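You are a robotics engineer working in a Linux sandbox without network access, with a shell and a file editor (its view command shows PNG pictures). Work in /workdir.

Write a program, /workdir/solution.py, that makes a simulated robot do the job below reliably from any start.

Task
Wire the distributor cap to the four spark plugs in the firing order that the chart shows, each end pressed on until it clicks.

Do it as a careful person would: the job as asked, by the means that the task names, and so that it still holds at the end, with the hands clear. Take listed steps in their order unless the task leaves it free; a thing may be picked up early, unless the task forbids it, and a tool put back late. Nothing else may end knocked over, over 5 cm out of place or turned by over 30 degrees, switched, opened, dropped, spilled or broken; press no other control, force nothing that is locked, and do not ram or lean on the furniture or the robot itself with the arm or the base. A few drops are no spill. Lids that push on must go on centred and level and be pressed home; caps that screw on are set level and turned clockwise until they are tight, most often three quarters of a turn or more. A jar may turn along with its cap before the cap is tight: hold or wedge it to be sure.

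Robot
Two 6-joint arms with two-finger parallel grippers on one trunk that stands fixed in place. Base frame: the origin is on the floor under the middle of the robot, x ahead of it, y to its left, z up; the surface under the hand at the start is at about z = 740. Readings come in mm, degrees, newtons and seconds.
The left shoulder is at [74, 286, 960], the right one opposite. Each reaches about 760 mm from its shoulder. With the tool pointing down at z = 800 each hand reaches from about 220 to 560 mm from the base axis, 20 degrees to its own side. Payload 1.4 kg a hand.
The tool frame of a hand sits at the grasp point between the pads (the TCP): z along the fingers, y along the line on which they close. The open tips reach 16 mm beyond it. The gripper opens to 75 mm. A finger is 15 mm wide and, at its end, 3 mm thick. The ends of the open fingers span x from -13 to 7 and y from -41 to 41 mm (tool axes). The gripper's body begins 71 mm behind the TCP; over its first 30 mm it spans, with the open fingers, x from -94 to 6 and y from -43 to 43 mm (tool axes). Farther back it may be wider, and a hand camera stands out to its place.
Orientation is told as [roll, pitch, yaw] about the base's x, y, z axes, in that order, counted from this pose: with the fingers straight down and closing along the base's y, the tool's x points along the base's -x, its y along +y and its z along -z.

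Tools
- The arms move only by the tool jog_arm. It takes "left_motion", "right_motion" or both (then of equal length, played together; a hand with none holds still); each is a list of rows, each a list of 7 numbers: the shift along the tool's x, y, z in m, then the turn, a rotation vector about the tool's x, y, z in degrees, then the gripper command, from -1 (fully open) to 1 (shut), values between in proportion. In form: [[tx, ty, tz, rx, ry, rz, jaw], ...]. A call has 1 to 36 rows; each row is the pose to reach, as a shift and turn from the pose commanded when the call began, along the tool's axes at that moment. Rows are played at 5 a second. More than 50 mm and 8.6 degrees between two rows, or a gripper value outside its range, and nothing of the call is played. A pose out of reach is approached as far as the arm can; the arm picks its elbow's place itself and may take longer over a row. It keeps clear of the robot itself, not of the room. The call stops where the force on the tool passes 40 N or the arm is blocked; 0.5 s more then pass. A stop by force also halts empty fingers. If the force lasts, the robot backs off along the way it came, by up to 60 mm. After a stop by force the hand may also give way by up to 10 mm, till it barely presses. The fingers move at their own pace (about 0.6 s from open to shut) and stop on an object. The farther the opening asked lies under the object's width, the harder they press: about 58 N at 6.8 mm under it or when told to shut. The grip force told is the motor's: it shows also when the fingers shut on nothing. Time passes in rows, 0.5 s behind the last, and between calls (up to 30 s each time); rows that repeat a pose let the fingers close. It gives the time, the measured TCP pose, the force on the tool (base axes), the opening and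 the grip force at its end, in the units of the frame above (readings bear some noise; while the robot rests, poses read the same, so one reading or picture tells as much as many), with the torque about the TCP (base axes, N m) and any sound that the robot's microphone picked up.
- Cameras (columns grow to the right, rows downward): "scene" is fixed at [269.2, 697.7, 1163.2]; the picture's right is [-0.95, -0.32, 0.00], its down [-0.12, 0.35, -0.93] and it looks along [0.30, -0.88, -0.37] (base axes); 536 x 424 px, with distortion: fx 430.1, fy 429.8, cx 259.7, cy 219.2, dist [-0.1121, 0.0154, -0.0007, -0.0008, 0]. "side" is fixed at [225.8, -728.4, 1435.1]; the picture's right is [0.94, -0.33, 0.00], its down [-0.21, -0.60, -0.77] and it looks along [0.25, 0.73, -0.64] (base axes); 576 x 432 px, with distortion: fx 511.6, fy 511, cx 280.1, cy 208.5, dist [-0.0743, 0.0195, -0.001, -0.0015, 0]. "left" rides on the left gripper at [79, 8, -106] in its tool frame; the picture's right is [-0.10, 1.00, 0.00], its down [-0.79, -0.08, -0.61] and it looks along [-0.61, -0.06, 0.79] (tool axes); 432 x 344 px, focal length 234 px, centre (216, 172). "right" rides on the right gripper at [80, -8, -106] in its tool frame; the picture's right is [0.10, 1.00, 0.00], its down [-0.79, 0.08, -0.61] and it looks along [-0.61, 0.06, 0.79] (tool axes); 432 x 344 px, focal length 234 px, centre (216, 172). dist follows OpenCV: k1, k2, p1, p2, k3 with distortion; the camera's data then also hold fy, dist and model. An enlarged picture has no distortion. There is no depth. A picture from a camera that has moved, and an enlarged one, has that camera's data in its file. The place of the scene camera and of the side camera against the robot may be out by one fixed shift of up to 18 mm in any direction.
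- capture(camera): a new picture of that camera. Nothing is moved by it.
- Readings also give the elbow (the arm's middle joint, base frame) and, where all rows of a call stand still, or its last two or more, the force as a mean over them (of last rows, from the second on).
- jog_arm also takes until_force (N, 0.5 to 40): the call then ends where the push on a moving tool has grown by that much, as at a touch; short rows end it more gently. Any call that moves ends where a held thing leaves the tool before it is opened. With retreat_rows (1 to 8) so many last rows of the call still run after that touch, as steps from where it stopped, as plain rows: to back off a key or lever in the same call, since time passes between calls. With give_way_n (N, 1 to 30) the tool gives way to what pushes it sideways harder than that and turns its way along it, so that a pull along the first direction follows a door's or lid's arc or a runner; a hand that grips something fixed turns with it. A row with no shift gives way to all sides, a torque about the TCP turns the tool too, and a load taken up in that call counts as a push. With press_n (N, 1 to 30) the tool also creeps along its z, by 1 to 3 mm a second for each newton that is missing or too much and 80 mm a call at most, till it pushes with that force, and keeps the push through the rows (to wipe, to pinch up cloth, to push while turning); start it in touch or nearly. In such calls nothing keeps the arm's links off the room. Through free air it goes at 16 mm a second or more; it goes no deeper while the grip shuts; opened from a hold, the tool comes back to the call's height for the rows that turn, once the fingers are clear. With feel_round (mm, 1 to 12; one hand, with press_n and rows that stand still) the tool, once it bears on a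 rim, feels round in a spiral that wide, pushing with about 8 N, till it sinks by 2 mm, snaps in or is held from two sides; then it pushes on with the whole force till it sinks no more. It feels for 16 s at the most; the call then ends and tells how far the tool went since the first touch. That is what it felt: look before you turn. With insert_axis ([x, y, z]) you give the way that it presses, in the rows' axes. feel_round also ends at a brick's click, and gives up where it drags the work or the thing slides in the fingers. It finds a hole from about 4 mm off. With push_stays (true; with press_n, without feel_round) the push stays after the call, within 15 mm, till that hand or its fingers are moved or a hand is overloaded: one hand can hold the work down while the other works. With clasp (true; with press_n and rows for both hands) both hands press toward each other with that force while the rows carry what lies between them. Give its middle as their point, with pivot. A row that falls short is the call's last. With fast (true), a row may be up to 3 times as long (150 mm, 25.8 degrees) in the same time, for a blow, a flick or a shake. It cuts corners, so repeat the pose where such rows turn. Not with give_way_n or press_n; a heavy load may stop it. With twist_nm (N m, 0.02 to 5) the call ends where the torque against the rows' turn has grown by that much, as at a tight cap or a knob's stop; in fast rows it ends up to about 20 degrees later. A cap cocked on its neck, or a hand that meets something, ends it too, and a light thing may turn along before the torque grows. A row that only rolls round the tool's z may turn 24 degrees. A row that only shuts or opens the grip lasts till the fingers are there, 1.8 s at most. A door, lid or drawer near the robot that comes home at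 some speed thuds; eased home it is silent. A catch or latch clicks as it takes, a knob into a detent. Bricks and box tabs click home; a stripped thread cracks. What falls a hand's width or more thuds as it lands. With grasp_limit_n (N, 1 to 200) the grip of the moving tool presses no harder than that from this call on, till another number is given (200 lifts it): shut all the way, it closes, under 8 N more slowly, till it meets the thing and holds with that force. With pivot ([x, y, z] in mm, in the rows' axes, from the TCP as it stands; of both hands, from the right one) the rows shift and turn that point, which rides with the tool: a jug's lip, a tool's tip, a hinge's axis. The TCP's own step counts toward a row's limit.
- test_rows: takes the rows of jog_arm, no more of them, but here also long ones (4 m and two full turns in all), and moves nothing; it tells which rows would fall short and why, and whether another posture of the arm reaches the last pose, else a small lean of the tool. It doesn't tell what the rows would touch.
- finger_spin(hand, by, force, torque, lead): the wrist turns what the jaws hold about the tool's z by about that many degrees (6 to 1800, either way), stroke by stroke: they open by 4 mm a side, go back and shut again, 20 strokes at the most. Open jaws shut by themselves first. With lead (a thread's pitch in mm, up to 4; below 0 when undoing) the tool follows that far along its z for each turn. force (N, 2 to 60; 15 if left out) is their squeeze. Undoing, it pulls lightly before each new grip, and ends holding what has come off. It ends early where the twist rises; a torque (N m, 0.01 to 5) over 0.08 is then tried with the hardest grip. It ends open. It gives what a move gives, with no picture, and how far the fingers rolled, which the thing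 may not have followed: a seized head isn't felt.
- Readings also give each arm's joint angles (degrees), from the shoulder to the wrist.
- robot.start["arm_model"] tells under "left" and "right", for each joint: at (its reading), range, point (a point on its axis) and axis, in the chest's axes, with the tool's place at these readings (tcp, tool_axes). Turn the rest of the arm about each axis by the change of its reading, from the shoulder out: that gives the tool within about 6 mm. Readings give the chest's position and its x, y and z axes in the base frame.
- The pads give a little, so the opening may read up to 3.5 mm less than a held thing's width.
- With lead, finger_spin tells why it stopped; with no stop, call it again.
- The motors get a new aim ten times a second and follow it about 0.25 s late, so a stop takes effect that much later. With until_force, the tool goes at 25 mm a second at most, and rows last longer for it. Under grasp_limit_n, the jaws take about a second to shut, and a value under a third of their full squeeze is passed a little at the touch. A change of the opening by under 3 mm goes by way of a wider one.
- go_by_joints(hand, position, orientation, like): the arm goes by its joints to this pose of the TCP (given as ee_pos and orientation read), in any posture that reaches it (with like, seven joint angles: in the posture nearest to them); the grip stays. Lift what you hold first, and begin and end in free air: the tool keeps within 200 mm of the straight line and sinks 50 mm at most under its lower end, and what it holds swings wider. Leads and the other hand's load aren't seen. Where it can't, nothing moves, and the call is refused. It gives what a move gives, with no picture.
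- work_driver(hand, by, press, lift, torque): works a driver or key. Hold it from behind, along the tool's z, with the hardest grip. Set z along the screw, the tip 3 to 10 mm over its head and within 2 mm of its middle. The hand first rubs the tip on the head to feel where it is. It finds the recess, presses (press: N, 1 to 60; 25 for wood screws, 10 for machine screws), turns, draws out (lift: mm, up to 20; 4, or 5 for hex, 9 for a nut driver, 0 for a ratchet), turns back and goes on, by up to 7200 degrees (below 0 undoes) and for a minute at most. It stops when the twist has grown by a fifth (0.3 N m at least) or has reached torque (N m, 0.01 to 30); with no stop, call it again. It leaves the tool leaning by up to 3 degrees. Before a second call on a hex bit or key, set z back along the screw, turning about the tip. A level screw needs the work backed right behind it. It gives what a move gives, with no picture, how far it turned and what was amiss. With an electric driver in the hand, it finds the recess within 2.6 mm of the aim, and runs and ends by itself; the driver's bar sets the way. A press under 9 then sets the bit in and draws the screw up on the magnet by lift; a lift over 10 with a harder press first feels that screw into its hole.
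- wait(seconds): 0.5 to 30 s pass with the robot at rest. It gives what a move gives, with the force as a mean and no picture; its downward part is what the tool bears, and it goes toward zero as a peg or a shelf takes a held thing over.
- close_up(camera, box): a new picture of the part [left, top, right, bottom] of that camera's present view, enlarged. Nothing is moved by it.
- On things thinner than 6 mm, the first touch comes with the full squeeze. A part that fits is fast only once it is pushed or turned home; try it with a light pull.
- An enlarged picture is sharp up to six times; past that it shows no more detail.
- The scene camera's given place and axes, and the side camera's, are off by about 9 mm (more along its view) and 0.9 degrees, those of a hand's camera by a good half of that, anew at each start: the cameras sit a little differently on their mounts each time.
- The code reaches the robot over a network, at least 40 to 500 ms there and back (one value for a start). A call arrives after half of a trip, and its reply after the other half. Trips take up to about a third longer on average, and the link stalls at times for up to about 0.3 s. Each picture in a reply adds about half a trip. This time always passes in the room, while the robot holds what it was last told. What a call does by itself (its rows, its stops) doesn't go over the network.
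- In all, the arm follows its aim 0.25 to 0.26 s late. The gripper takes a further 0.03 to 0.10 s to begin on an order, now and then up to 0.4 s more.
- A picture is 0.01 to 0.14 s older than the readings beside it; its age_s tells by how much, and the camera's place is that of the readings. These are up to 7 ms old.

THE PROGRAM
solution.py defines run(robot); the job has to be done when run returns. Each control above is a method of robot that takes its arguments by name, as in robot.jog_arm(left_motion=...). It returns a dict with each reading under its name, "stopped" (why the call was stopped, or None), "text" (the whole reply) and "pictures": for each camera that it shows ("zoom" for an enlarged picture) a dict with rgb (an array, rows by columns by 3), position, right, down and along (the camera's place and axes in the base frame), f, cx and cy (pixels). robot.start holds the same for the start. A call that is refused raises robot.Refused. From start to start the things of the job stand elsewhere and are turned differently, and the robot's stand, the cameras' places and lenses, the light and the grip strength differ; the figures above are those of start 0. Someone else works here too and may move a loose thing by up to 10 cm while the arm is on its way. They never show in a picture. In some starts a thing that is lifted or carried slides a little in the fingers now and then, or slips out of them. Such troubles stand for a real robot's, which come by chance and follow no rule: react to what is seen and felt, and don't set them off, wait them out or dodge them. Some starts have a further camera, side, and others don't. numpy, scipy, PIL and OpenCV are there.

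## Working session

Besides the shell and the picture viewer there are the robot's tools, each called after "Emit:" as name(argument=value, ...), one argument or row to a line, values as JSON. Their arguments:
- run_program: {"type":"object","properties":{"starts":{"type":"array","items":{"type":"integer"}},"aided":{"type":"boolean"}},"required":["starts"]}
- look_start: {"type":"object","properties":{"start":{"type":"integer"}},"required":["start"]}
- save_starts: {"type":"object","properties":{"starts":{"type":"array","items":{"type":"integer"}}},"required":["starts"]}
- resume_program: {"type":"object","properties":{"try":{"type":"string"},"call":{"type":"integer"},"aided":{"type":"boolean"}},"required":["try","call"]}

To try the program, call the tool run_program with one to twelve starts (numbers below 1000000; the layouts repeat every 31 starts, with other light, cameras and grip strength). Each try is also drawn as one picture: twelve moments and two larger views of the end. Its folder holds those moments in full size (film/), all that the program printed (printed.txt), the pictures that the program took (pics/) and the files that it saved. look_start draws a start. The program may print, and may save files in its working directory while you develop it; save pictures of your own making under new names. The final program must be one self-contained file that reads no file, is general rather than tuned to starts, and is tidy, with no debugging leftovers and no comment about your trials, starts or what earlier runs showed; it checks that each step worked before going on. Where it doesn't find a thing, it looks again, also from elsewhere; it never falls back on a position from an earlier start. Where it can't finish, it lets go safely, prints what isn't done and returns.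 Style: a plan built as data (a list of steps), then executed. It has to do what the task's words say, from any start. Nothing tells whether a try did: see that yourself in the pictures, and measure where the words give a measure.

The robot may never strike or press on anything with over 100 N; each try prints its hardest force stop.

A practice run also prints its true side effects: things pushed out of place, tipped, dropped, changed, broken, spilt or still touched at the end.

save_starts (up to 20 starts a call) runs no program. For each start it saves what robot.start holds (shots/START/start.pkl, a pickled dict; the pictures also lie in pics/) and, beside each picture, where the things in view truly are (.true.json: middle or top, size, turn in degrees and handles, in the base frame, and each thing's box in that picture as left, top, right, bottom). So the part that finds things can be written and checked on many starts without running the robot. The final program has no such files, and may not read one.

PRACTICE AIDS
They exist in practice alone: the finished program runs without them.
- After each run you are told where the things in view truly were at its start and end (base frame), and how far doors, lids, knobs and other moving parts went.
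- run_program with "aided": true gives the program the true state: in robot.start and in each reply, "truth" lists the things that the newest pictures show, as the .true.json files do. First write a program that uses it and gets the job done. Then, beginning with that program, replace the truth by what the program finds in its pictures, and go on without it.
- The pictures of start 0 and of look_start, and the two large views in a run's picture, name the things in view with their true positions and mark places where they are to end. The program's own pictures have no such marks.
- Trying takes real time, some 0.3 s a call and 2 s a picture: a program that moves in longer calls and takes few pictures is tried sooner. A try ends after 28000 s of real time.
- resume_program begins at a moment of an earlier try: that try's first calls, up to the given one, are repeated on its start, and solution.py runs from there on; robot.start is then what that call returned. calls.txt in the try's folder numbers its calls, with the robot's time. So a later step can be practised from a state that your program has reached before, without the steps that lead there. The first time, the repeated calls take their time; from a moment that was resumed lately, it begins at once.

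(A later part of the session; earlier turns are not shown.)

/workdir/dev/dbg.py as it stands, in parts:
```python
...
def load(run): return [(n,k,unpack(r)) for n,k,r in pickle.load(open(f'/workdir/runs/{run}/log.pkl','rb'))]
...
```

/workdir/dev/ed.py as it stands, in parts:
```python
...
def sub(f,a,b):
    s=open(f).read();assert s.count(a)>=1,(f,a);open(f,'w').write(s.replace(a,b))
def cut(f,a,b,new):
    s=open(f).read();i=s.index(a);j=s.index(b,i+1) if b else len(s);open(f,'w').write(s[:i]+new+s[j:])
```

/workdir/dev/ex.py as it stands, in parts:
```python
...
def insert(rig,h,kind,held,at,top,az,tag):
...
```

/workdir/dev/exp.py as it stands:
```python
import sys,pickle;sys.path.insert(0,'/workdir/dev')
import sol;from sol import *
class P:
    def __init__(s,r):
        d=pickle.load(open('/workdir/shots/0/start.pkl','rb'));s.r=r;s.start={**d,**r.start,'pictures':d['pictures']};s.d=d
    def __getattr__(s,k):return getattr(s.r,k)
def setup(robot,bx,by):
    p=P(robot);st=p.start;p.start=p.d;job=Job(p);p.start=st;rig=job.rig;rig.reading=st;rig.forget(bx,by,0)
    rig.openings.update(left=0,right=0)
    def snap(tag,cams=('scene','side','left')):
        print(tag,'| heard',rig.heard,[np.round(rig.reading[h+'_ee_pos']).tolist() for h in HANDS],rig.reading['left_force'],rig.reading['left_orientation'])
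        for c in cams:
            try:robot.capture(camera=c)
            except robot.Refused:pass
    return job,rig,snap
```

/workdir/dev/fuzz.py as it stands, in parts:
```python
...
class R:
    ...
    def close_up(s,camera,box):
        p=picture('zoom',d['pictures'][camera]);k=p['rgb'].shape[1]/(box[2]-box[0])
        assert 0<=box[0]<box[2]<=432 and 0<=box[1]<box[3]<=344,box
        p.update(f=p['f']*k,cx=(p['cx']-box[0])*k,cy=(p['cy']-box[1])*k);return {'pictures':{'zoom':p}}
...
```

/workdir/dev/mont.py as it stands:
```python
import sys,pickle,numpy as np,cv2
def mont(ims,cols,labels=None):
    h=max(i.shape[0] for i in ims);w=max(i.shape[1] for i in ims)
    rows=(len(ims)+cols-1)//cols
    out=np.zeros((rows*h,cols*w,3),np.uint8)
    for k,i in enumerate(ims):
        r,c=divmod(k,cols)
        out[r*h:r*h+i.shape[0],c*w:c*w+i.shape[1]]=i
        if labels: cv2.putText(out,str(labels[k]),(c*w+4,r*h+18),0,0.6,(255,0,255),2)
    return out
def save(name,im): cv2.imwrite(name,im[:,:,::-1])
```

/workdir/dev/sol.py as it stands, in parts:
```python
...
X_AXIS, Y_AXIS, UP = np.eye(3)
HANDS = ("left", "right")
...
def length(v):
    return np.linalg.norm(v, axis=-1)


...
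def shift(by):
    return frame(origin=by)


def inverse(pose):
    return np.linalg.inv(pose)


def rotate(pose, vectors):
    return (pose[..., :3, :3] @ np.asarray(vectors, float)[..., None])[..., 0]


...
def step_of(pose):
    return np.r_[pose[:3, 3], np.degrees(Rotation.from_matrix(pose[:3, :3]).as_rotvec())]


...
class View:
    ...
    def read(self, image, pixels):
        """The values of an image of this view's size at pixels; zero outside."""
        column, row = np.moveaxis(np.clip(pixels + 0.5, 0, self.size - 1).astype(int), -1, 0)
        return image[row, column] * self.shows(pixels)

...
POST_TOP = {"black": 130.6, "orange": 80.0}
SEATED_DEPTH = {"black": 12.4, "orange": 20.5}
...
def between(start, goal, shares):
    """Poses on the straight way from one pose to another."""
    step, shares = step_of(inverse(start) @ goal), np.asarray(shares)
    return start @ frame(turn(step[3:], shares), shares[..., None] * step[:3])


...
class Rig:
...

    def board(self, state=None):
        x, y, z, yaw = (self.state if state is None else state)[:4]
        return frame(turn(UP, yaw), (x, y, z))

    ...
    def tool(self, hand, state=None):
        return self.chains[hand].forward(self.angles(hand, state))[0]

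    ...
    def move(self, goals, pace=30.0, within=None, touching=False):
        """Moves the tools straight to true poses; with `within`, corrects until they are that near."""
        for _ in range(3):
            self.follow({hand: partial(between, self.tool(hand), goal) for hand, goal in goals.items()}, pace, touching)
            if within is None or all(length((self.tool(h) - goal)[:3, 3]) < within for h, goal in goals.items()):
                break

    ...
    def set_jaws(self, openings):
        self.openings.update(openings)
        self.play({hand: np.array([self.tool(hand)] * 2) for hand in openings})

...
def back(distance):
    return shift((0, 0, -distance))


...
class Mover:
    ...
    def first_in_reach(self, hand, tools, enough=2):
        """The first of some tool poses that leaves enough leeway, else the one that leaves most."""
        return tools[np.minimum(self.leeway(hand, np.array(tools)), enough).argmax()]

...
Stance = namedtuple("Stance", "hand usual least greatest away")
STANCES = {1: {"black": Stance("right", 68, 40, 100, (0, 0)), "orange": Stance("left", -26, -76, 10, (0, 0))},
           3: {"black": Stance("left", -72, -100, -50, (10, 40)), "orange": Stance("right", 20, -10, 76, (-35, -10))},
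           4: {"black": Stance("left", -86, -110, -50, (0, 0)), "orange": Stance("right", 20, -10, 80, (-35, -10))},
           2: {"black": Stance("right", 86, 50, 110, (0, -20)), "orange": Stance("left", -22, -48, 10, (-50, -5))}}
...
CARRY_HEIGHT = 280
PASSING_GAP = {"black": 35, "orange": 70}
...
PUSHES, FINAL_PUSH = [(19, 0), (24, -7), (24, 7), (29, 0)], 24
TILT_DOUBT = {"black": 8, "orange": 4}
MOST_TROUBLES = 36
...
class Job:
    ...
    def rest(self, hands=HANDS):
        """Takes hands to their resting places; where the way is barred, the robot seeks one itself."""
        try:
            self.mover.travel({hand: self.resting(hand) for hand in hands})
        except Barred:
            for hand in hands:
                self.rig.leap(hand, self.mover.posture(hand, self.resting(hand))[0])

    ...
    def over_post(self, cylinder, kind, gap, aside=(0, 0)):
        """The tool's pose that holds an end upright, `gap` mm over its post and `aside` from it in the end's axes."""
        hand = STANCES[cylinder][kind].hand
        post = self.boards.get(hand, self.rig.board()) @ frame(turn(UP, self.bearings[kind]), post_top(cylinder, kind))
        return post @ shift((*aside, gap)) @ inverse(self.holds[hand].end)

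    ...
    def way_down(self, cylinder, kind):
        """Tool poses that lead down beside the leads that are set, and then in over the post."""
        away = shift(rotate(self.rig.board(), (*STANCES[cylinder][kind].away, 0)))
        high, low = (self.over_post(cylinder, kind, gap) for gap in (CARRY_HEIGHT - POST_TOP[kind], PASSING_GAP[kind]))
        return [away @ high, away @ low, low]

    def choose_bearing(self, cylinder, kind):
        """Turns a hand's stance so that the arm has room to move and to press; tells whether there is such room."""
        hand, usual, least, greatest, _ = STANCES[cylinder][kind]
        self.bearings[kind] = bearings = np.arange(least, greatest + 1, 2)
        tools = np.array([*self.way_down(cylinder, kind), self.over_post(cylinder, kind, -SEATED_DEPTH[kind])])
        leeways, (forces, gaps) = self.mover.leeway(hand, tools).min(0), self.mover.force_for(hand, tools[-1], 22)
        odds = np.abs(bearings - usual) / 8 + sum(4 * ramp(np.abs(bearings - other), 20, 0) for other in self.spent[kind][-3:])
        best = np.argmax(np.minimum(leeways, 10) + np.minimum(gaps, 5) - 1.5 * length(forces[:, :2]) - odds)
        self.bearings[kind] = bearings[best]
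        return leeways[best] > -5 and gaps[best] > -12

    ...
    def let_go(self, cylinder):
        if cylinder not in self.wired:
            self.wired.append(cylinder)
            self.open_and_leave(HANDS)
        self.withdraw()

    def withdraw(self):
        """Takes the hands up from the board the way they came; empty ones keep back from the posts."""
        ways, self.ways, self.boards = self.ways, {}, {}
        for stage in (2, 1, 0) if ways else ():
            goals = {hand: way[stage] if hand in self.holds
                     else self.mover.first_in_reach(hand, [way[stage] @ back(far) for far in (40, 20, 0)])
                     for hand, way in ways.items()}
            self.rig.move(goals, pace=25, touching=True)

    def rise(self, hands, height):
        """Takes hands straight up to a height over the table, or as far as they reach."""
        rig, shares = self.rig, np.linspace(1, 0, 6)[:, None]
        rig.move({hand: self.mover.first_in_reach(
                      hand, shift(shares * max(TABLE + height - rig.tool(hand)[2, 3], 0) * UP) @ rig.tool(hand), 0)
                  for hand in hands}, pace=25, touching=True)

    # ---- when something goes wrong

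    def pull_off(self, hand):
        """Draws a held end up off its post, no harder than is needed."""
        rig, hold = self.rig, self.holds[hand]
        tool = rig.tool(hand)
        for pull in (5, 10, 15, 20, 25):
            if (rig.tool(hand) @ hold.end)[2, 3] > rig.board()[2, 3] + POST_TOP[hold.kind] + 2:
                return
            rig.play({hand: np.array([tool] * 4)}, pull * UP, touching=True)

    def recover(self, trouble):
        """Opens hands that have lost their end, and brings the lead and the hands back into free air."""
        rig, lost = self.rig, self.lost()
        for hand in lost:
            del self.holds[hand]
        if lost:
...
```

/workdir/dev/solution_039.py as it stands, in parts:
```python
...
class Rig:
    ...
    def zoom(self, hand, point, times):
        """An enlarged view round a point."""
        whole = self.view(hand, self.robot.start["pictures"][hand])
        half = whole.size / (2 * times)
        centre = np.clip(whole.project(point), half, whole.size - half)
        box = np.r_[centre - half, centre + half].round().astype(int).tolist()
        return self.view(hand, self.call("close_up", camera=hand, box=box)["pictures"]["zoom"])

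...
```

View /workdir/view/a.png

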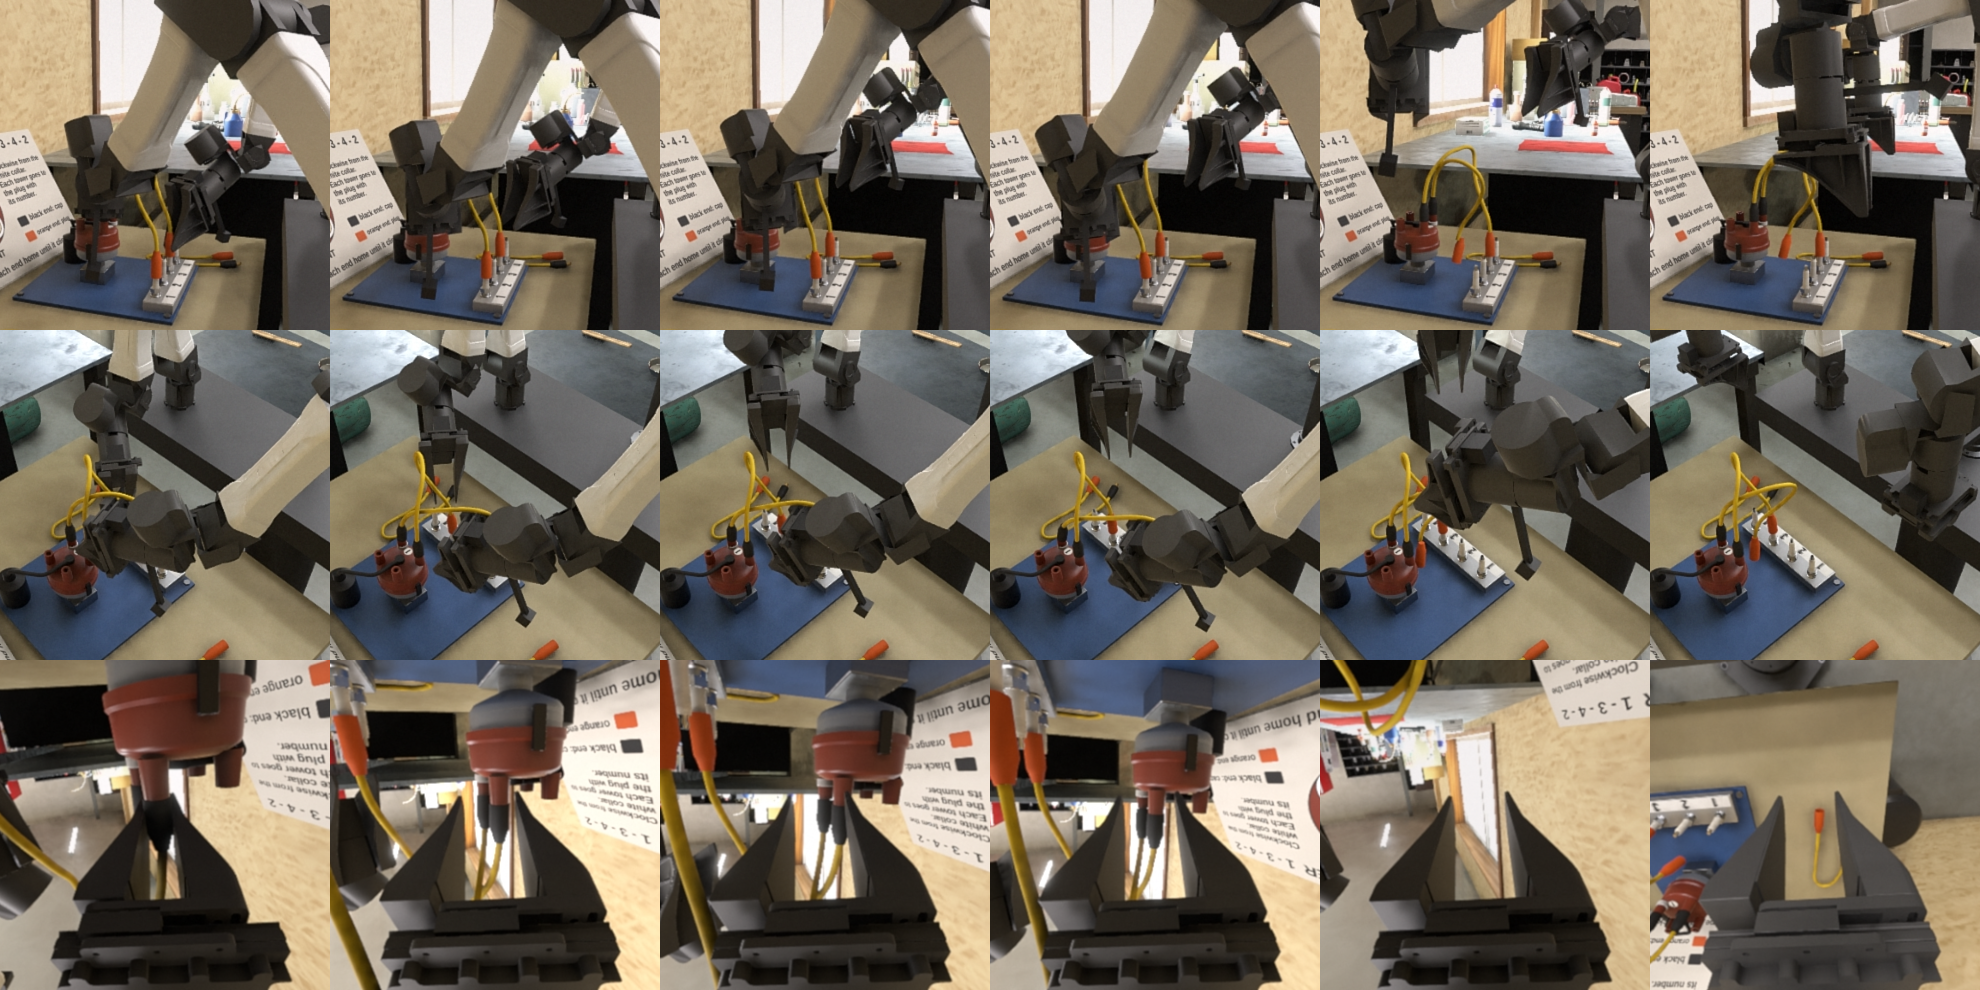

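```bash
cd /workdir && cat > solution.py <<'E'
import sys;sys.path.insert(0,'/workdir/dev')
from exp import *
def run(robot):
    job,rig,snap=setup(robot,501.5,-115)
    def z(tag,goal):
        print(tag,rig.heard,step_of(inverse(goal)@rig.tool('left')).round(1),rig.reading['left_force'],rig.reading['left_torque'])
        robot.close_up(camera='side',box=[190,110,350,230]);robot.close_up(camera='scene',box=[180,120,340,246])
    T={h:rig.tool(h) for h in HANDS}
    z('start',T['left'])
    rig.set_jaws(dict.fromkeys(HANDS,34));z('open',T['left'])
    rig.move({'right':T['right']@back(50)});rig.move({'right':shift((-35,-10,200))@T['right']@back(50)})
    for far in (20,35,50):
        g=T['left']@back(far);rig.move({'left':g},pace=18,touching=True);z(far,g)
E
```

```text
(no output)
```

Emit:
resume_program(
  try="039_start304",
  call=155,
)

```text
start 304: the program ran to its end; ended at 290 s after 16 calls; force stops 0; side effects: ig lead is still touched; picture: runs/041_start304/film.png
truly, at the start (base frame, mm): ignition lead middle [506.0, 142.0, 745.0]; black lead end middle [409.0, 176.0, 748.0], turned -96.0 degrees; orange lead end middle [404.0, 128.0, 749.0], turned -96.0 degrees; ignition lead middle [358.0, -32.0, 771.0]; black lead end middle [291.0, 41.0, 749.0], turned -119.0 degrees; orange lead end middle [268.0, -2.0, 749.0], turned -121.0 degrees; ignition lead middle [371.0, -264.0, 745.0]; black lead end middle [264.0, -262.0, 748.0], turned -63.0 degrees; orange lead end middle [286.0, -304.0, 749.0], turned -63.0 degrees; ignition lead middle [474.0, -372.0, 745.0]; black lead end middle [372.0, -385.0, 748.0], turned -69.0 degrees; orange lead end middle [389.0, -430.0, 749.0], turned -70.0 degrees
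truly, at the end (base frame, mm): ignition lead middle [506.0, 142.0, 745.0]; black lead end middle [409.0, 176.0, 748.0], turned -96.0 degrees; orange lead end middle [404.0, 128.0, 749.0], turned -96.0 degrees; ignition lead middle [418.0, -50.0, 937.0]; black lead end middle [478.0, -136.0, 883.0], turned -159.0 degrees; orange lead end middle [367.0, -37.0, 824.0], turned 95.0 degrees; ignition lead middle [371.0, -264.0, 745.0]; black lead end middle [264.0, -262.0, 748.0], turned -63.0 degrees; orange lead end middle [286.0, -304.0, 749.0], turned -63.0 degrees; ignition lead middle [418.0, -133.0, 943.0]; black lead end middle [479.0, -92.0, 883.0], turned -110.0 degrees; orange lead end middle [368.0, -141.0, 824.0], turned -35.0 degrees; firing order chart middle [745.0, -137.0, 873.0], turned -97.0 degrees
start  [ 0. -0. -0. -0. -0. -0.] [-1.4, 0.4, 0.9] [0.01, -0.09, 0.04]
open  [ 3.7 -0.6 -0.9  0.1  0.9 -0.6] [0.2, -0.5, 0.4] [-0.05, -0.07, -0.01]
20  [15.  -2.9  1.6  0.1  2.  -1.7] [1.0, -0.1, -1.3] [0.03, 0.01, 0.04]
35  [19.9 -3.9  3.   0.2  2.6 -2. ] [2.5, -1.7, -1.8] [0.07, -0.02, 0.02]
50  [27.4 -6.3  3.6 -0.2  3.8 -3.2] [3.1, -4.6, -3.1] [0.25, 0.0, 0.08]
```

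```bash
cd /workdir && cp solution.py dev/exp2.py; cp dev/solution_039.py solution.py; python3 -c "
import glob,cv2,numpy as np
fs=sorted(glob.glob('/workdir/runs/041*/pics/*zoom.png'))[-10:]
ims=[cv2.resize(cv2.imread(f),(480,360)) for f in fs]
cv2.imwrite('view/a.png',np.vstack([np.hstack([ims[k] for k in (0,2,6,8)]),np.hstack([ims[k] for k in (1,3,7,9)])]))"
```

```text
(no output)
```

View /workdir/view/a.png

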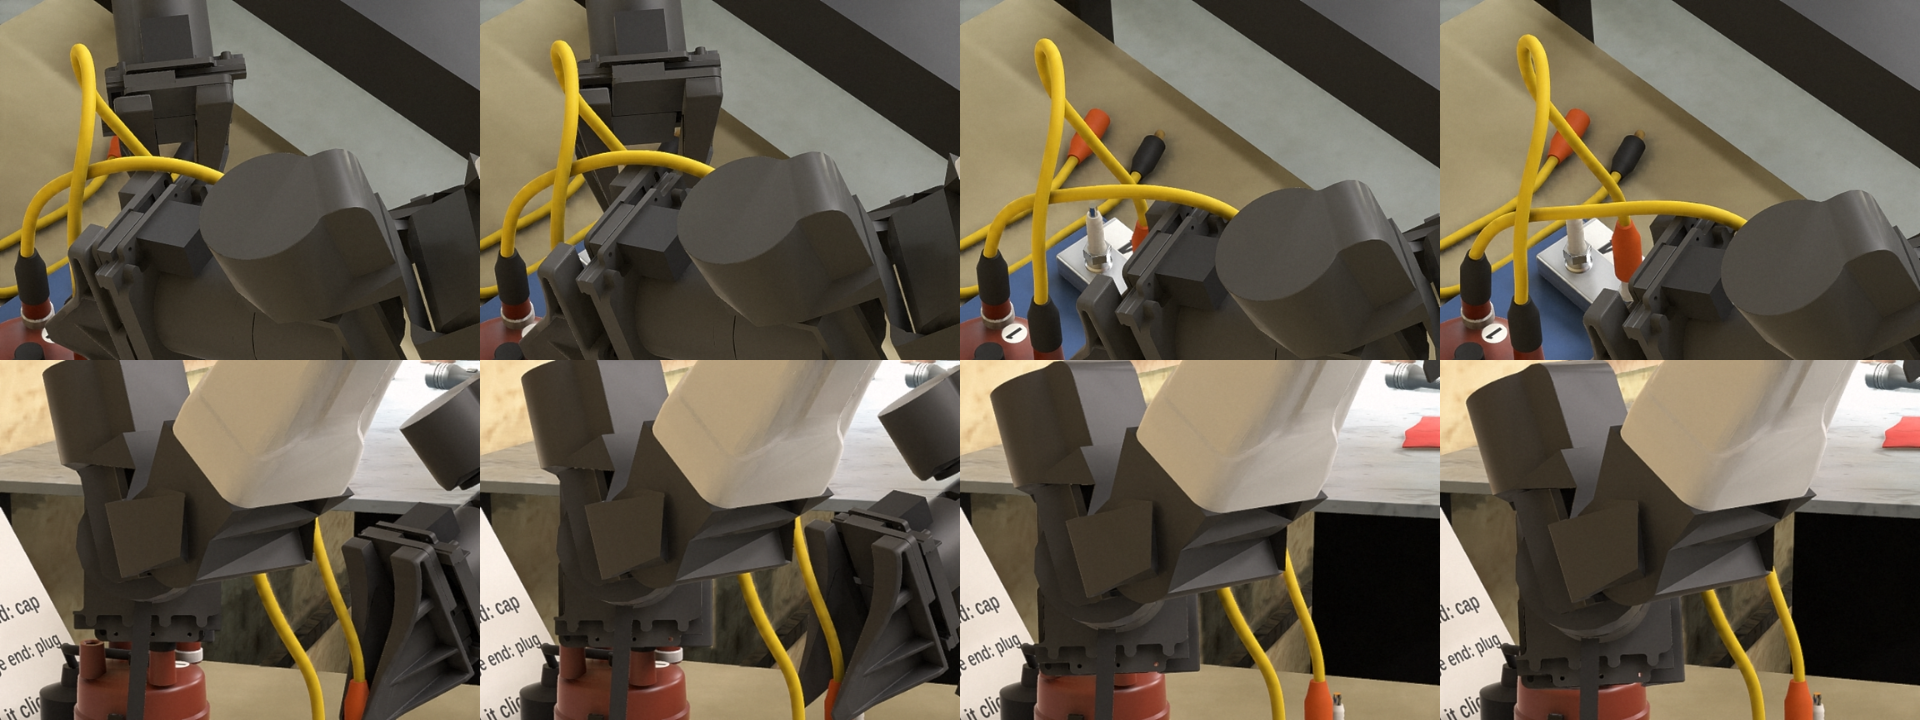

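```bash
cd /workdir && cat > solution.py <<'E'
import sys;sys.path.insert(0,'/workdir/dev')
from exp import *
def run(robot):
    job,rig,snap=setup(robot,501.5,-115)
    def z(tag,goal):
        print(tag,rig.heard,step_of(inverse(goal)@rig.tool('left')).round(1),rig.reading['left_force'],rig.reading['left_torque'])
        robot.close_up(camera='side',box=[190,80,390,230])
    T={h:rig.tool(h) for h in HANDS}
    rig.set_jaws(dict.fromkeys(HANDS,34))
    rig.move({'right':T['right']@back(50)});rig.move({'right':shift((-35,-10,200))@T['right']@back(50)})
    for v,far in (((0,0,0),50),((0,0,47),40),((45,20,47),40),((45,20,162),40)):
        g=shift(v)@T['left']@back(far);rig.move({'left':g},pace=22,touching=True);z(v,g)
E
```

```text
(no output)
```

Emit:
resume_program(
  try="039_start304",
  call=155,
)

```text
start 304: the program ran to its end; ended at 293 s after 11 calls; force stops 0; side effects: ig lead is still touched; picture: runs/042_start304/film.png
truly, at the start (base frame, mm): ignition lead middle [506.0, 142.0, 745.0]; black lead end middle [409.0, 176.0, 748.0], turned -96.0 degrees; orange lead end middle [404.0, 128.0, 749.0], turned -96.0 degrees; ignition lead middle [358.0, -32.0, 771.0]; black lead end middle [291.0, 41.0, 749.0], turned -119.0 degrees; orange lead end middle [268.0, -2.0, 749.0], turned -121.0 degrees; ignition lead middle [371.0, -264.0, 745.0]; black lead end middle [264.0, -262.0, 748.0], turned -63.0 degrees; orange lead end middle [286.0, -304.0, 749.0], turned -63.0 degrees; ignition lead middle [474.0, -372.0, 745.0]; black lead end middle [372.0, -385.0, 748.0], turned -69.0 degrees; orange lead end middle [389.0, -430.0, 749.0], turned -70.0 degrees
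truly, at the end (base frame, mm): ignition lead middle [506.0, 142.0, 745.0]; black lead end middle [409.0, 176.0, 748.0], turned -96.0 degrees; orange lead end middle [404.0, 128.0, 749.0], turned -96.0 degrees; ignition lead middle [430.0, -56.0, 940.0]; black lead end middle [478.0, -136.0, 883.0], turned -162.0 degrees; orange lead end middle [369.0, -37.0, 826.0], turned 95.0 degrees; ignition lead middle [371.0, -264.0, 745.0]; black lead end middle [264.0, -262.0, 748.0], turned -63.0 degrees; orange lead end middle [286.0, -304.0, 749.0], turned -63.0 degrees; ignition lead middle [425.0, -140.0, 941.0]; black lead end middle [479.0, -92.0, 883.0], turned -110.0 degrees; orange lead end middle [368.0, -141.0, 824.0], turned -35.0 degrees; firing order chart middle [745.0, -137.0, 873.0], turned -97.0 degrees
(0, 0, 0)  [27.1 -6.1  3.9 -0.3  3.6 -3.1] [0.9, -3.1, -3.7] [0.25, 0.01, 0.15]
(0, 0, 47)  [ 70.4 -15.7   1.9   0.9   9.6  -6.2] [-0.3, -3.3, -6.0] [0.12, -0.31, 0.18]
(45, 20, 47)  [ 68.7 -26.9   8.3   1.9   9.1  -5.2] [-4.6, -3.6, -8.6] [0.36, -0.58, 0.26]
(45, 20, 162)  [180.6 -44.9   8.6   2.9  26.5 -14.6] [-0.3, 0.8, 0.1] [0.06, 0.01, 0.01]
```

```bash
cd /workdir && cp solution.py dev/exp3.py; cp dev/solution_039.py solution.py; cat > dev/sheet.py <<'E'
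import sys,glob,cv2,numpy as np
fs=sorted(glob.glob(f'/workdir/runs/{sys.argv[1]}*/pics/*zoom.png'))[-int(sys.argv[2]):]
cv2.imwrite('/workdir/view/a.png',np.hstack([cv2.resize(cv2.imread(f),(400,300)) for f in fs]))
E
python3 dev/sheet.py 042 4; sed -n 80,140p dev/harness.py; ls runs/035*/ | head -20 | grep -v jpg; ls -d runs/03[0-5]*
```

```text
    return r
@wrap(Job,'choose_end')
def _(old,job,cyl):
    r=old(job,cyl);h=STANCES[cyl][r[0]].hand;say('  chose',h,r[0],place(inverse(job.rig.board())@r[1],MIDDLE),'heading',round(heading(r[1][:3,2])),'cost',round(job.grip_on_table(cyl,*r)[0],1));return r
@wrap(Job,'lying_ends')
def _(old,job,view,kind):
    r=old(job,view,kind);say('  ends',kind,[(place(inverse(job.rig.board())@e,MIDDLE).round().tolist(),round(float(s),2)) for e,s in r]);return r
@wrap(sol,'room_beside')
def _(old,view,end):
    r=old(view,end);say('  room',np.array(r));return r
@wrap(sol,'triangulate')
def _(old,*a):
    r=old(*a);say('  tri',place(r[0],MIDDLE),r[0][:3,2].round(2).tolist(),'tilt',round(angle_between(r[0][:3,2],UP)),'miss',round(r[1],1));return r
@wrap(Job,'find_hanging_end')
def _(old,job,holder,views):
    m,a=hanging_end(job.rig.tool(holder),job.holds[holder]);say('  expect',m,a.round(2).tolist(),'true',[(t['name'][0],t['centre'],t['tilt']) for t in truth() if 'end' in t['name'] and t['centre'][2]>900])
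    r=old(job,holder,views);say('  found',place(r,MIDDLE),r[:3,2].round(2).tolist());return r
@wrap(sol,'trace_cable')
def _(old,views,end,goal):
    r=old(views,end,goal)
    for v in views:
        im=image(v,1)
        for j,u in enumerate(v.project(r)):cv2.circle(im,tuple(int(x) for x in np.clip(u,-99,999)),2,(0,255,255) if j<9 else (255,0,255),-1)
        pic('trace',im)
    return r
@wrap(Mover,'make_room')
def _(old,m):
    f=lambda:m.margins({h:m.rig.angles(h) for h in HANDS}).round(1).tolist()
    a=f();old(m);say('  make_room',a,'->',f())
@wrap(Job,'press')
def _(old,job,cyl,kind):
    r=old(job,cyl,kind);say('  SEATED',kind,job.tip(cyl,kind))
    if (cyl,kind) in G.get('fail',[]):G['fail'].remove((cyl,kind));raise Trouble('forced')
    return r
@wrap(Job,'shut_on')
def _(old,job,hand,kind,end,*a):
    say('  shut',hand,kind,'middle in tool',place(inverse(job.rig.tool(hand))@end,MIDDLE))
    try: return old(job,hand,kind,end,*a)
    finally: say('  width',job.rig.width(hand),'slant',hand in job.holds and round(angle_between(job.holds[hand].end[:3,2],-UP)))
def step_wrap(name):
    @wrap(Job,name)
    def _(old,job,*a):
        if sys._getframe(2).f_code.co_name not in('execute','run'): return old(job,*a)
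        say('==',name,a,'t',job.rig.reading['time'])
        try: r=old(job,*a)
        except Trouble as e:
            say('TROUBLE',name,a,e)
            raise
        if name=='find_the_board':say('  board',job.rig.state[:4])
        if name in G.get('snap',()) and live() and G['rob']._r is not None:
            P=G['rob']._r.start['pictures'];c='side' if 'side' in P else 'scene'
            pic('after_'+name,G['rob']._r.capture(camera=c)['pictures'][c]['rgb'])
        return r
for s in {p[0] for p in make_plan()}|{'recover','give_up'}:step_wrap(s)
def main(robot,run=None,upto=0,snap=(),fail=()):
    G['fail']=list(fail)
    rob=G['rob']=Tap(robot,run,upto);G['snap']=snap
    open('sol_used.txt','w').write(SRC)
    try: sol.run(rob)
    except StopIteration: pass
    except Exception: note(traceback.format_exc());print(traceback.format_exc()[-900:])
runs/035_start184/:
calls.txt
cases.pkl
runs/030_start136
runs/031_start136
runs/032_start0
runs/033_start167
runs/033_start168
runs/033_start172
runs/033_start177
runs/033_start178
runs/033_start179
runs/033_start180
runs/033_start183
runs/034_start167
runs/035_start184
runs/035_start185
runs/035_start198
runs/035_start208
runs/035_start210
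runs/035_start211
runs/035_start214
runs/035_start239
```

View /workdir/view/a.png

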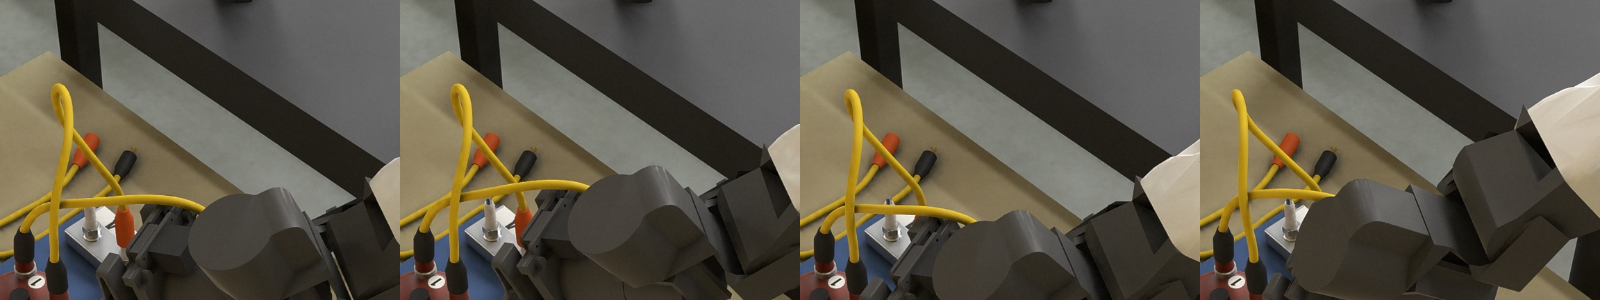

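```bash
cd /workdir && cat > solution.py <<'E'
import sys;sys.path.insert(0,'/workdir/dev')
from exp import *
def run(robot):
    job,rig,snap=setup(robot,501.5,-115)
    def z(tag,goal):
        print(tag,rig.heard,rig.reading['stopped'],step_of(inverse(goal)@rig.tool('left')).round(1),rig.reading['left_force'],rig.reading['left_torque'])
        robot.close_up(camera='side',box=[190,80,390,230])
    T={h:rig.tool(h) for h in HANDS}
    rig.set_jaws(dict.fromkeys(HANDS,34))
    rig.move({'right':T['right']@back(50)});rig.move({'right':shift((-35,-10,200))@T['right']@back(50)})
    L=T['left']
    for k,g in enumerate((shift((0,0,47))@L@back(40),L@back(34),L@back(34)@shift((0,55,0)),shift((0,0,47))@L@back(45)@shift((0,55,0)),shift((0,0,162))@L@back(60)@shift((0,55,0)))):
        rig.move({'left':g},pace=22,touching=True);z(k,g)
E
cd dev; sed -n 1,60p dbg.py | grep -n -A22 "class Tap"; cat > t70.py <<'E'
import sys,glob,re,pickle;sys.path.insert(0,'/workdir/dev')
from dbg import *
out=[]
for d in sorted(glob.glob('/workdir/runs/03[35]_start*')+glob.glob('/workdir/runs/02[789]_start*')):
    try:log=pickle.load(open(d+'/log.pkl','rb'));notes=open(d+'/notes.txt').read()
    except Exception as e:continue
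    for m in re.finditer(r'\[(\d+)\] == let_go \((\d)',notes):
        a=int(m[1]);rs=[r for n,k,r in log[a+1:a+7] if n=='jog_arm'][:5]
        if len(rs)<5:continue
        for h in HANDS:out.append((d[-12:],m[2],h,[round(float(length(np.array(r[h+'_force']))),1) for r in rs],[round(float(length(np.array(r[h+'_torque']))),2) for r in rs],[bool(r['stopped']) for r in rs]))
    del log
F=np.array([o[3] for o in out]);T=np.array([o[4] for o in out]);print(len(F))
for p in (50,90,99,100):print(p,np.percentile(F,p,0).round(1),np.percentile(T,p,0).round(2))
for o in sorted(out,key=lambda o:-max(o[3][1:]))[:8]:print(o)
E
OMP_NUM_THREADS=1 timeout 250 python3 t70.py
```

```text
31:class Tap:
32-    """records every call; answers the first n calls from an earlier log"""
33-    def __init__(s,robot,run=None,n=0):
34-        s.old=load(run)[:n+1] if run else [('start',{},robot.start)]
35-        s._r=robot;s.start=s.old[0][2];s.Refused=getattr(robot,'Refused',KeyError);s.log=[s.old[0]]
36-    def __getattr__(s,name):
37-        def g(**kw):
38-            k=len(s.log)
39-            if k<len(s.old):
40-                assert s.old[k][0]==name,(k,name,s.old[k][0])
41-                r=s.old[k][2]
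42-            else:
43-                if s._r is None: raise StopIteration
44-                r=getattr(s._r,name)(**kw)
45-            s.log.append((name,kw,r));return r
46-        return g
47-    def dump(s): pickle.dump([(n,k,pack(r)) for n,k,r in s.log],open('log.pkl','wb'))
48-def cases(run):
49-    L=load(run)
50-    for c in pickle.load(open(f'/workdir/runs/{run}/cases.pkl','rb')):
51-        c['calls']=[v[0] for v in c['views']];c['hand']=c['views'][0][1];c['truth']=L[c['calls'][0]][2].get('truth',[]);c['run']=run
52-        c['views']=[View(list(L[k][2]['pictures'].values())[0],p,b) for k,h,p,b in c['views']]
53-        yield c
338
50 [1.4 2.  1.6 1.7 1.8] [0.1 0.1 0.1 0.  0.1]
90 [3.3 3.7 3.2 3.1 4.2] [0.1 0.1 0.1 0.1 0.1]
99 [6.  6.3 6.2 5.  8.5] [0.2 0.1 0.1 0.1 0.1]
100 [7.5 7.8 7.7 7.5 9.7] [0.4 0.3 0.1 0.1 0.1]
('027_start119', '4', 'left', [0.6, 2.1, 2.8, 1.3, 9.7], [0.06, 0.06, 0.05, 0.04, 0.09], [False, False, False, False, False])
('035_start214', '2', 'right', [3.5, 7.1, 2.1, 3.2, 9.1], [0.05, 0.13, 0.04, 0.04, 0.04], [False, False, False, False, False])
('033_start168', '2', 'right', [1.9, 3.3, 2.1, 2.6, 8.9], [0.01, 0.04, 0.07, 0.02, 0.08], [False, False, False, False, False])
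('033_start172', '3', 'left', [2.4, 1.4, 1.6, 1.9, 8.6], [0.03, 0.08, 0.04, 0.03, 0.05], [False, False, False, False, False])
('029_start124', '2', 'right', [0.4, 4.7, 1.9, 3.2, 8.3], [0.02, 0.07, 0.03, 0.02, 0.07], [False, False, False, False, False])
('029_start125', '4', 'left', [2.8, 2.3, 0.9, 0.7, 8.0], [0.06, 0.04, 0.04, 0.04, 0.05], [False, False, False, False, False])
('027_start119', '2', 'right', [1.2, 4.0, 5.2, 2.9, 7.9], [0.03, 0.08, 0.03, 0.06, 0.04], [False, False, False, False, False])
('033_start179', '3', 'left', [2.3, 7.8, 5.9, 2.5, 1.0], [0.07, 0.12, 0.06, 0.11, 0.04], [False, False, False, False, False])
```

Emit:
resume_program(
  try="039_start304",
  call=155,
)

```text
start 304: the program ran to its end; ended at 293 s after 13 calls; force stops 0; side effects: none; picture: runs/043_start304/film.png
truly, at the start (base frame, mm): ignition lead middle [506.0, 142.0, 745.0]; black lead end middle [409.0, 176.0, 748.0], turned -96.0 degrees; orange lead end middle [404.0, 128.0, 749.0], turned -96.0 degrees; ignition lead middle [358.0, -32.0, 771.0]; black lead end middle [291.0, 41.0, 749.0], turned -119.0 degrees; orange lead end middle [268.0, -2.0, 749.0], turned -121.0 degrees; ignition lead middle [371.0, -264.0, 745.0]; black lead end middle [264.0, -262.0, 748.0], turned -63.0 degrees; orange lead end middle [286.0, -304.0, 749.0], turned -63.0 degrees; ignition lead middle [474.0, -372.0, 745.0]; black lead end middle [372.0, -385.0, 748.0], turned -69.0 degrees; orange lead end middle [389.0, -430.0, 749.0], turned -70.0 degrees
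truly, at the end (base frame, mm): ignition lead middle [506.0, 142.0, 745.0]; black lead end middle [409.0, 176.0, 748.0], turned -96.0 degrees; orange lead end middle [404.0, 128.0, 749.0], turned -96.0 degrees; ignition lead middle [427.0, -53.0, 936.0]; black lead end middle [478.0, -136.0, 884.0], turned -162.0 degrees; orange lead end middle [367.0, -37.0, 824.0], turned 95.0 degrees; ignition lead middle [371.0, -264.0, 745.0]; black lead end middle [264.0, -262.0, 748.0], turned -63.0 degrees; orange lead end middle [286.0, -304.0, 749.0], turned -63.0 degrees; ignition lead middle [423.0, -137.0, 942.0]; black lead end middle [479.0, -92.0, 883.0], turned -110.0 degrees; orange lead end middle [368.0, -141.0, 824.0], turned -35.0 degrees; firing order chart middle [745.0, -137.0, 873.0], turned -97.0 degrees
0  None [ 62.3 -13.3   7.1   0.3   8.6  -6.3] [5.5, -7.4, -8.5] [0.6, 0.18, 0.08]
1  None [16.3 -2.   0.8 -0.4  2.8 -2. ] [0.8, -1.5, 0.6] [0.2, 0.09, 0.07]
2  None [10.7 -2.5 -0.8  0.1  1.4 -1.3] [-1.5, 0.5, 0.3] [0.04, -0.02, 0.05]
3  None [17.1 -1.2  3.2  0.2  1.9 -1.8] [0.1, 0.2, -0.3] [0.0, -0.04, 0.05]
4  None [16.5  1.9  6.   0.4  1.9 -1.9] [-0.6, -0.5, -1.9] [0.02, -0.04, 0.02]
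```

```bash
cd /workdir && cp solution.py dev/exp4.py; cp dev/solution_039.py solution.py; python3 dev/sheet.py 043 5
```

```text
(no output)
```

View /workdir/view/a.png

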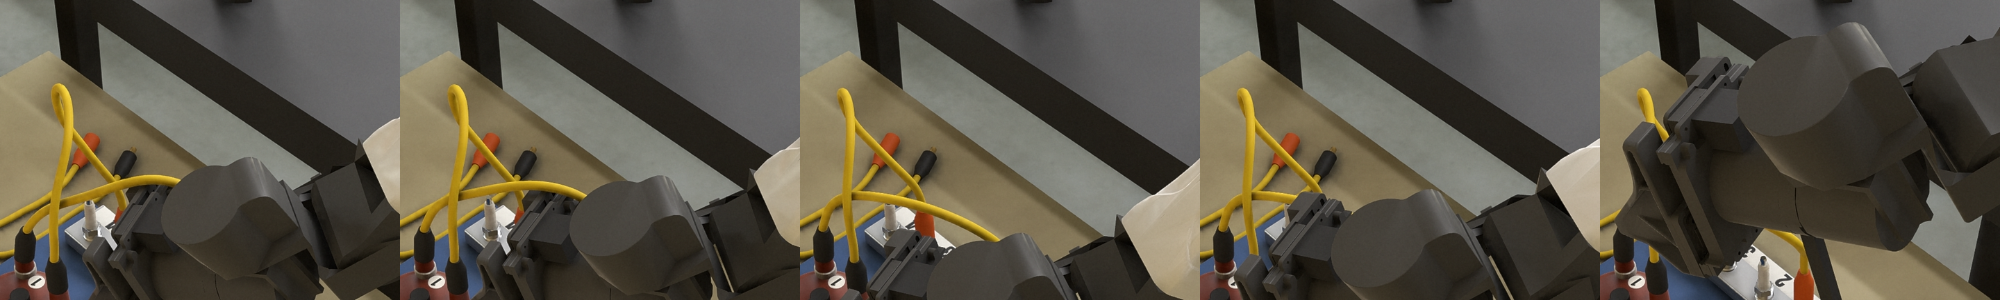

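```bash
cd /workdir/dev && export OMP_NUM_THREADS=1 && grep -h ' 3: {"black"' src_0*/f_job.py | uniq -c; python3 - <<'E'
from ed import *
sub(F,'''           3: {"black": Stance("left", -72, -100, -50, (10, 40)),''','''           3: {"black": Stance("left", -86, -106, -50, (15, 40)),''')
sub(F,'''TILT_DOUBT = {''','''# By how much a hand lags, and what torque it feels, when a cable holds it back; and the steps aside with which it sheds the cable.
CAUGHT_LAG, CAUGHT_TORQUE, SIDESTEPS = 30, 0.2, (55, -45, 75)
TILT_DOUBT = {''')
sub(F,'''        """Tool poses that lead down beside the leads that are set, and then in over the post."""
        away = shift(rotate(self.rig.board(), (*STANCES[cylinder][kind].away, 0)))
        high, low = (self.over_post(cylinder, kind, gap) for gap in (CARRY_HEIGHT - POST_TOP[kind], PASSING_GAP[kind]))
        return [away @ high, away @ low, low]
''','''        """Tool poses that lead down beside the leads that are set, in over the post and home on it."""
        away = shift(rotate(self.rig.board(), (*STANCES[cylinder][kind].away, 0)))
        high, low, home = (self.over_post(cylinder, kind, gap)
                           for gap in (CARRY_HEIGHT - POST_TOP[kind], PASSING_GAP[kind], -SEATED_DEPTH[kind]))
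        return np.array([away @ high, away @ low, low, home])
''')
sub(F,'''        tools = np.array([*self.way_down(cylinder, kind), self.over_post(cylinder, kind, -SEATED_DEPTH[kind])])
''','''        tools = self.way_down(cylinder, kind)
''')
cut(F,'''    def withdraw(self):''','''    def rise(self''','''    def withdraw(self):
        """Takes the hands up from the board the way they came. One that a cable holds back gives it slack and steps aside."""
        ways, self.ways, self.boards = self.ways, {}, {}
        for hand, side in self.climb(ways).items():
            print(f"the {hand} hand has caught on a cable")
            for step in SIDESTEPS:
                way = ways[hand] @ shift(-side * step * Y_AXIS)
                for home in (ways[hand][-1], way[-1]):
                    self.rig.move({hand: home @ back(36)}, pace=20, touching=True)
                if not self.climb({hand: way}):
                    break

    def climb(self, ways):
        """Takes hands up their ways in stages too short to pull an end off; empty ones keep back from the posts.

        An empty hand that is held back stops; for each of those, tells to which side of the tool it is pulled.
        """
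        rig, caught = self.rig, {}
        for upper, share in ((2, 0.6), (2, 1), (1, 1), (0, 0.33), (0, 0.66), (0, 1)):
            goals = {hand: between(way[upper + 1], way[upper], share) for hand, way in ways.items() if hand not in caught}
            empty = [hand for hand in goals if hand not in self.holds]
            for hand in empty:
                goals[hand] = self.mover.first_in_reach(hand, [goals[hand] @ back(far) for far in (40, 20, 0)])
            if goals:
                rig.move(goals, pace=25, touching=True)
            for hand in empty:
                lag = (inverse(goals[hand]) @ rig.tool(hand))[:3, 3]
                if length(lag) > CAUGHT_LAG and rig.torque(hand) > CAUGHT_TORQUE:
                    caught[hand] = np.copysign(1, lag[1])
        return caught

''')
sub(D,'''    def board(self, state=None):''','''    def torque(self, hand):
        return length(np.array(self.reading[hand + "_torque"]))

    def board(self, state=None):''')
E
python3 build.py; grep -n -B3 -A48 "def let_go" sol.py; cat > ../solution.py <<'E'
import sys;sys.path.insert(0,'/workdir/dev')
from exp import *
def run(robot):
    job,rig,snap=setup(robot,501.5,-115)
    T={h:rig.tool(h) for h in HANDS}
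    job.ways={'left':np.array([shift(v)@T['left'] for v in ((10,40,162),(10,40,47),(0,0,47),(0,0,0))]),'right':np.array([shift(v)@T['right'] for v in ((-35,-10,220),(-35,-10,90),(0,0,90),(0,0,0))])}
    old=rig.move
    def move(goals,**k):
        old(goals,**k);print(rig.heard,rig.reading['stopped'],{h:(step_of(inverse(g)@rig.tool(h))[:3].round().tolist(),round(float(rig.torque(h)),2),round(float(length(np.array(rig.reading[h+'_force']))))) for h,g in goals.items()})
    rig.move=move
    job.wired+=[1];job.let_go(3);job.rest()
E
```

```text
      1            3: {"black": ("left", -68), "orange": ("right", 20)},
      1            3: {"black": Stance("left", -68, -100, -40), "orange": Stance("right", 20, -10, 76)},
     11            3: {"black": Stance("left", -72, -100, -50, (10, 40)), "orange": Stance("right", 20, -10, 76, (-35, -10))},
1622-        forces = np.array([0.5, 1, 1, 1])[:, None] * self.mover.force_for(hand, tools[0], push)[0]
1623-        return self.rig.play({hand: tools}, forces, touching=True) + self.rig.play({hand: tools[:2]}, touching=True)
1624-
1625:    def let_go(self, cylinder):
1626-        if cylinder not in self.wired:
1627-            self.wired.append(cylinder)
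1628-            self.open_and_leave(HANDS)
1629-        self.withdraw()
1630-
1631-    def withdraw(self):
1632-        """Takes the hands up from the board the way they came. One that a cable holds back gives it slack and steps aside."""
1633-        ways, self.ways, self.boards = self.ways, {}, {}
1634-        for hand, side in self.climb(ways).items():
1635-            print(f"the {hand} hand has caught on a cable")
1636-            for step in SIDESTEPS:
1637-                way = ways[hand] @ shift(-side * step * Y_AXIS)
1638-                for home in (ways[hand][-1], way[-1]):
1639-                    self.rig.move({hand: home @ back(36)}, pace=20, touching=True)
1640-                if not self.climb({hand: way}):
1641-                    break
1642-
1643-    def climb(self, ways):
1644-        """Takes hands up their ways in stages too short to pull an end off; empty ones keep back from the posts.
1645-
1646-        An empty hand that is held back stops; for each of those, tells to which side of the tool it is pulled.
1647-        """
1648-        rig, caught = self.rig, {}
1649-        for upper, share in ((2, 0.6), (2, 1), (1, 1), (0, 0.33), (0, 0.66), (0, 1)):
1650-            goals = {hand: between(way[upper + 1], way[upper], share) for hand, way in ways.items() if hand not in caught}
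1651-            empty = [hand for hand in goals if hand not in self.holds]
1652-            for hand in empty:
1653-                goals[hand] = self.mover.first_in_reach(hand, [goals[hand] @ back(far) for far in (40, 20, 0)])
1654-            if goals:
1655-                rig.move(goals, pace=25, touching=True)
1656-            for hand in empty:
1657-                lag = (inverse(goals[hand]) @ rig.tool(hand))[:3, 3]
1658-                if length(lag) > CAUGHT_LAG and rig.torque(hand) > CAUGHT_TORQUE:
1659-                    caught[hand] = np.copysign(1, lag[1])
1660-        return caught
1661-
1662-    def rise(self, hands, height):
1663-        """Takes hands straight up to a height over the table, or as far as they reach."""
1664-        rig, shares = self.rig, np.linspace(1, 0, 6)[:, None]
1665-        rig.move({hand: self.mover.first_in_reach(
1666-                      hand, shift(shares * max(TABLE + height - rig.tool(hand)[2, 3], 0) * UP) @ rig.tool(hand), 0)
1667-                  for hand in hands}, pace=25, touching=True)
1668-
1669-    # ---- when something goes wrong
1670-
1671-    def pull_off(self, hand):
1672-        """Draws a held end up off its post, no harder than is needed."""
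1673-        rig, hold = self.rig, self.holds[hand]
```

Emit:
resume_program(
  try="039_start304",
  call=155,
)

```text
start 304: the program ran to its end; ended at 304 s after 17 calls; force stops 0; side effects: none; picture: runs/044_start304/film.png
truly, at the start (base frame, mm): ignition lead middle [506.0, 142.0, 745.0]; black lead end middle [409.0, 176.0, 748.0], turned -96.0 degrees; orange lead end middle [404.0, 128.0, 749.0], turned -96.0 degrees; ignition lead middle [358.0, -32.0, 771.0]; black lead end middle [291.0, 41.0, 749.0], turned -119.0 degrees; orange lead end middle [268.0, -2.0, 749.0], turned -121.0 degrees; ignition lead middle [371.0, -264.0, 745.0]; black lead end middle [264.0, -262.0, 748.0], turned -63.0 degrees; orange lead end middle [286.0, -304.0, 749.0], turned -63.0 degrees; ignition lead middle [474.0, -372.0, 745.0]; black lead end middle [372.0, -385.0, 748.0], turned -69.0 degrees; orange lead end middle [389.0, -430.0, 749.0], turned -70.0 degrees
truly, at the end (base frame, mm): ignition lead middle [506.0, 142.0, 745.0]; black lead end middle [409.0, 176.0, 748.0], turned -96.0 degrees; orange lead end middle [404.0, 128.0, 749.0], turned -96.0 degrees; ignition lead middle [429.0, -52.0, 936.0]; black lead end middle [478.0, -137.0, 883.0], turned -160.0 degrees; orange lead end middle [368.0, -37.0, 824.0], turned 95.0 degrees; ignition lead middle [371.0, -264.0, 745.0]; black lead end middle [264.0, -262.0, 748.0], turned -63.0 degrees; orange lead end middle [286.0, -304.0, 749.0], turned -63.0 degrees; ignition lead middle [424.0, -138.0, 942.0]; black lead end middle [479.0, -92.0, 883.0], turned -110.0 degrees; orange lead end middle [368.0, -141.0, 824.0], turned -36.0 degrees
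 None {'left': ([26.0, -5.0, 5.0], 0.23, 7), 'right': ([-8.0, -4.0, 4.0], 0.05, 2)}
 None {'left': ([52.0, -12.0, 2.0], 0.3, 8), 'right': ([-5.0, -1.0, 1.0], 0.06, 2)}
 None {'right': ([-4.0, -0.0, -0.0], 0.05, 1)}
 None {'right': ([-7.0, -2.0, 2.0], 0.11, 2)}
 None {'right': ([-3.0, 1.0, -0.0], 0.04, 2)}
 None {'right': ([-4.0, 1.0, -1.0], 0.02, 2)}
 None {'right': ([-4.0, 3.0, -3.0], 0.05, 2)}
the left hand has caught on a cable
 None {'left': ([21.0, -5.0, -1.0], 0.16, 1)}
 None {'left': ([9.0, -2.0, -1.0], 0.05, 2)}
 None {'left': ([17.0, -2.0, 2.0], 0.03, 1)}
 None {'left': ([18.0, -2.0, 2.0], 0.07, 1)}
 None {'left': ([14.0, -0.0, 1.0], 0.05, 4)}
 None {'left': ([17.0, -1.0, 3.0], 0.04, 1)}
 None {'left': ([17.0, 1.0, 4.0], 0.06, 1)}
 None {'left': ([17.0, 3.0, 5.0], 0.07, 1)}
```

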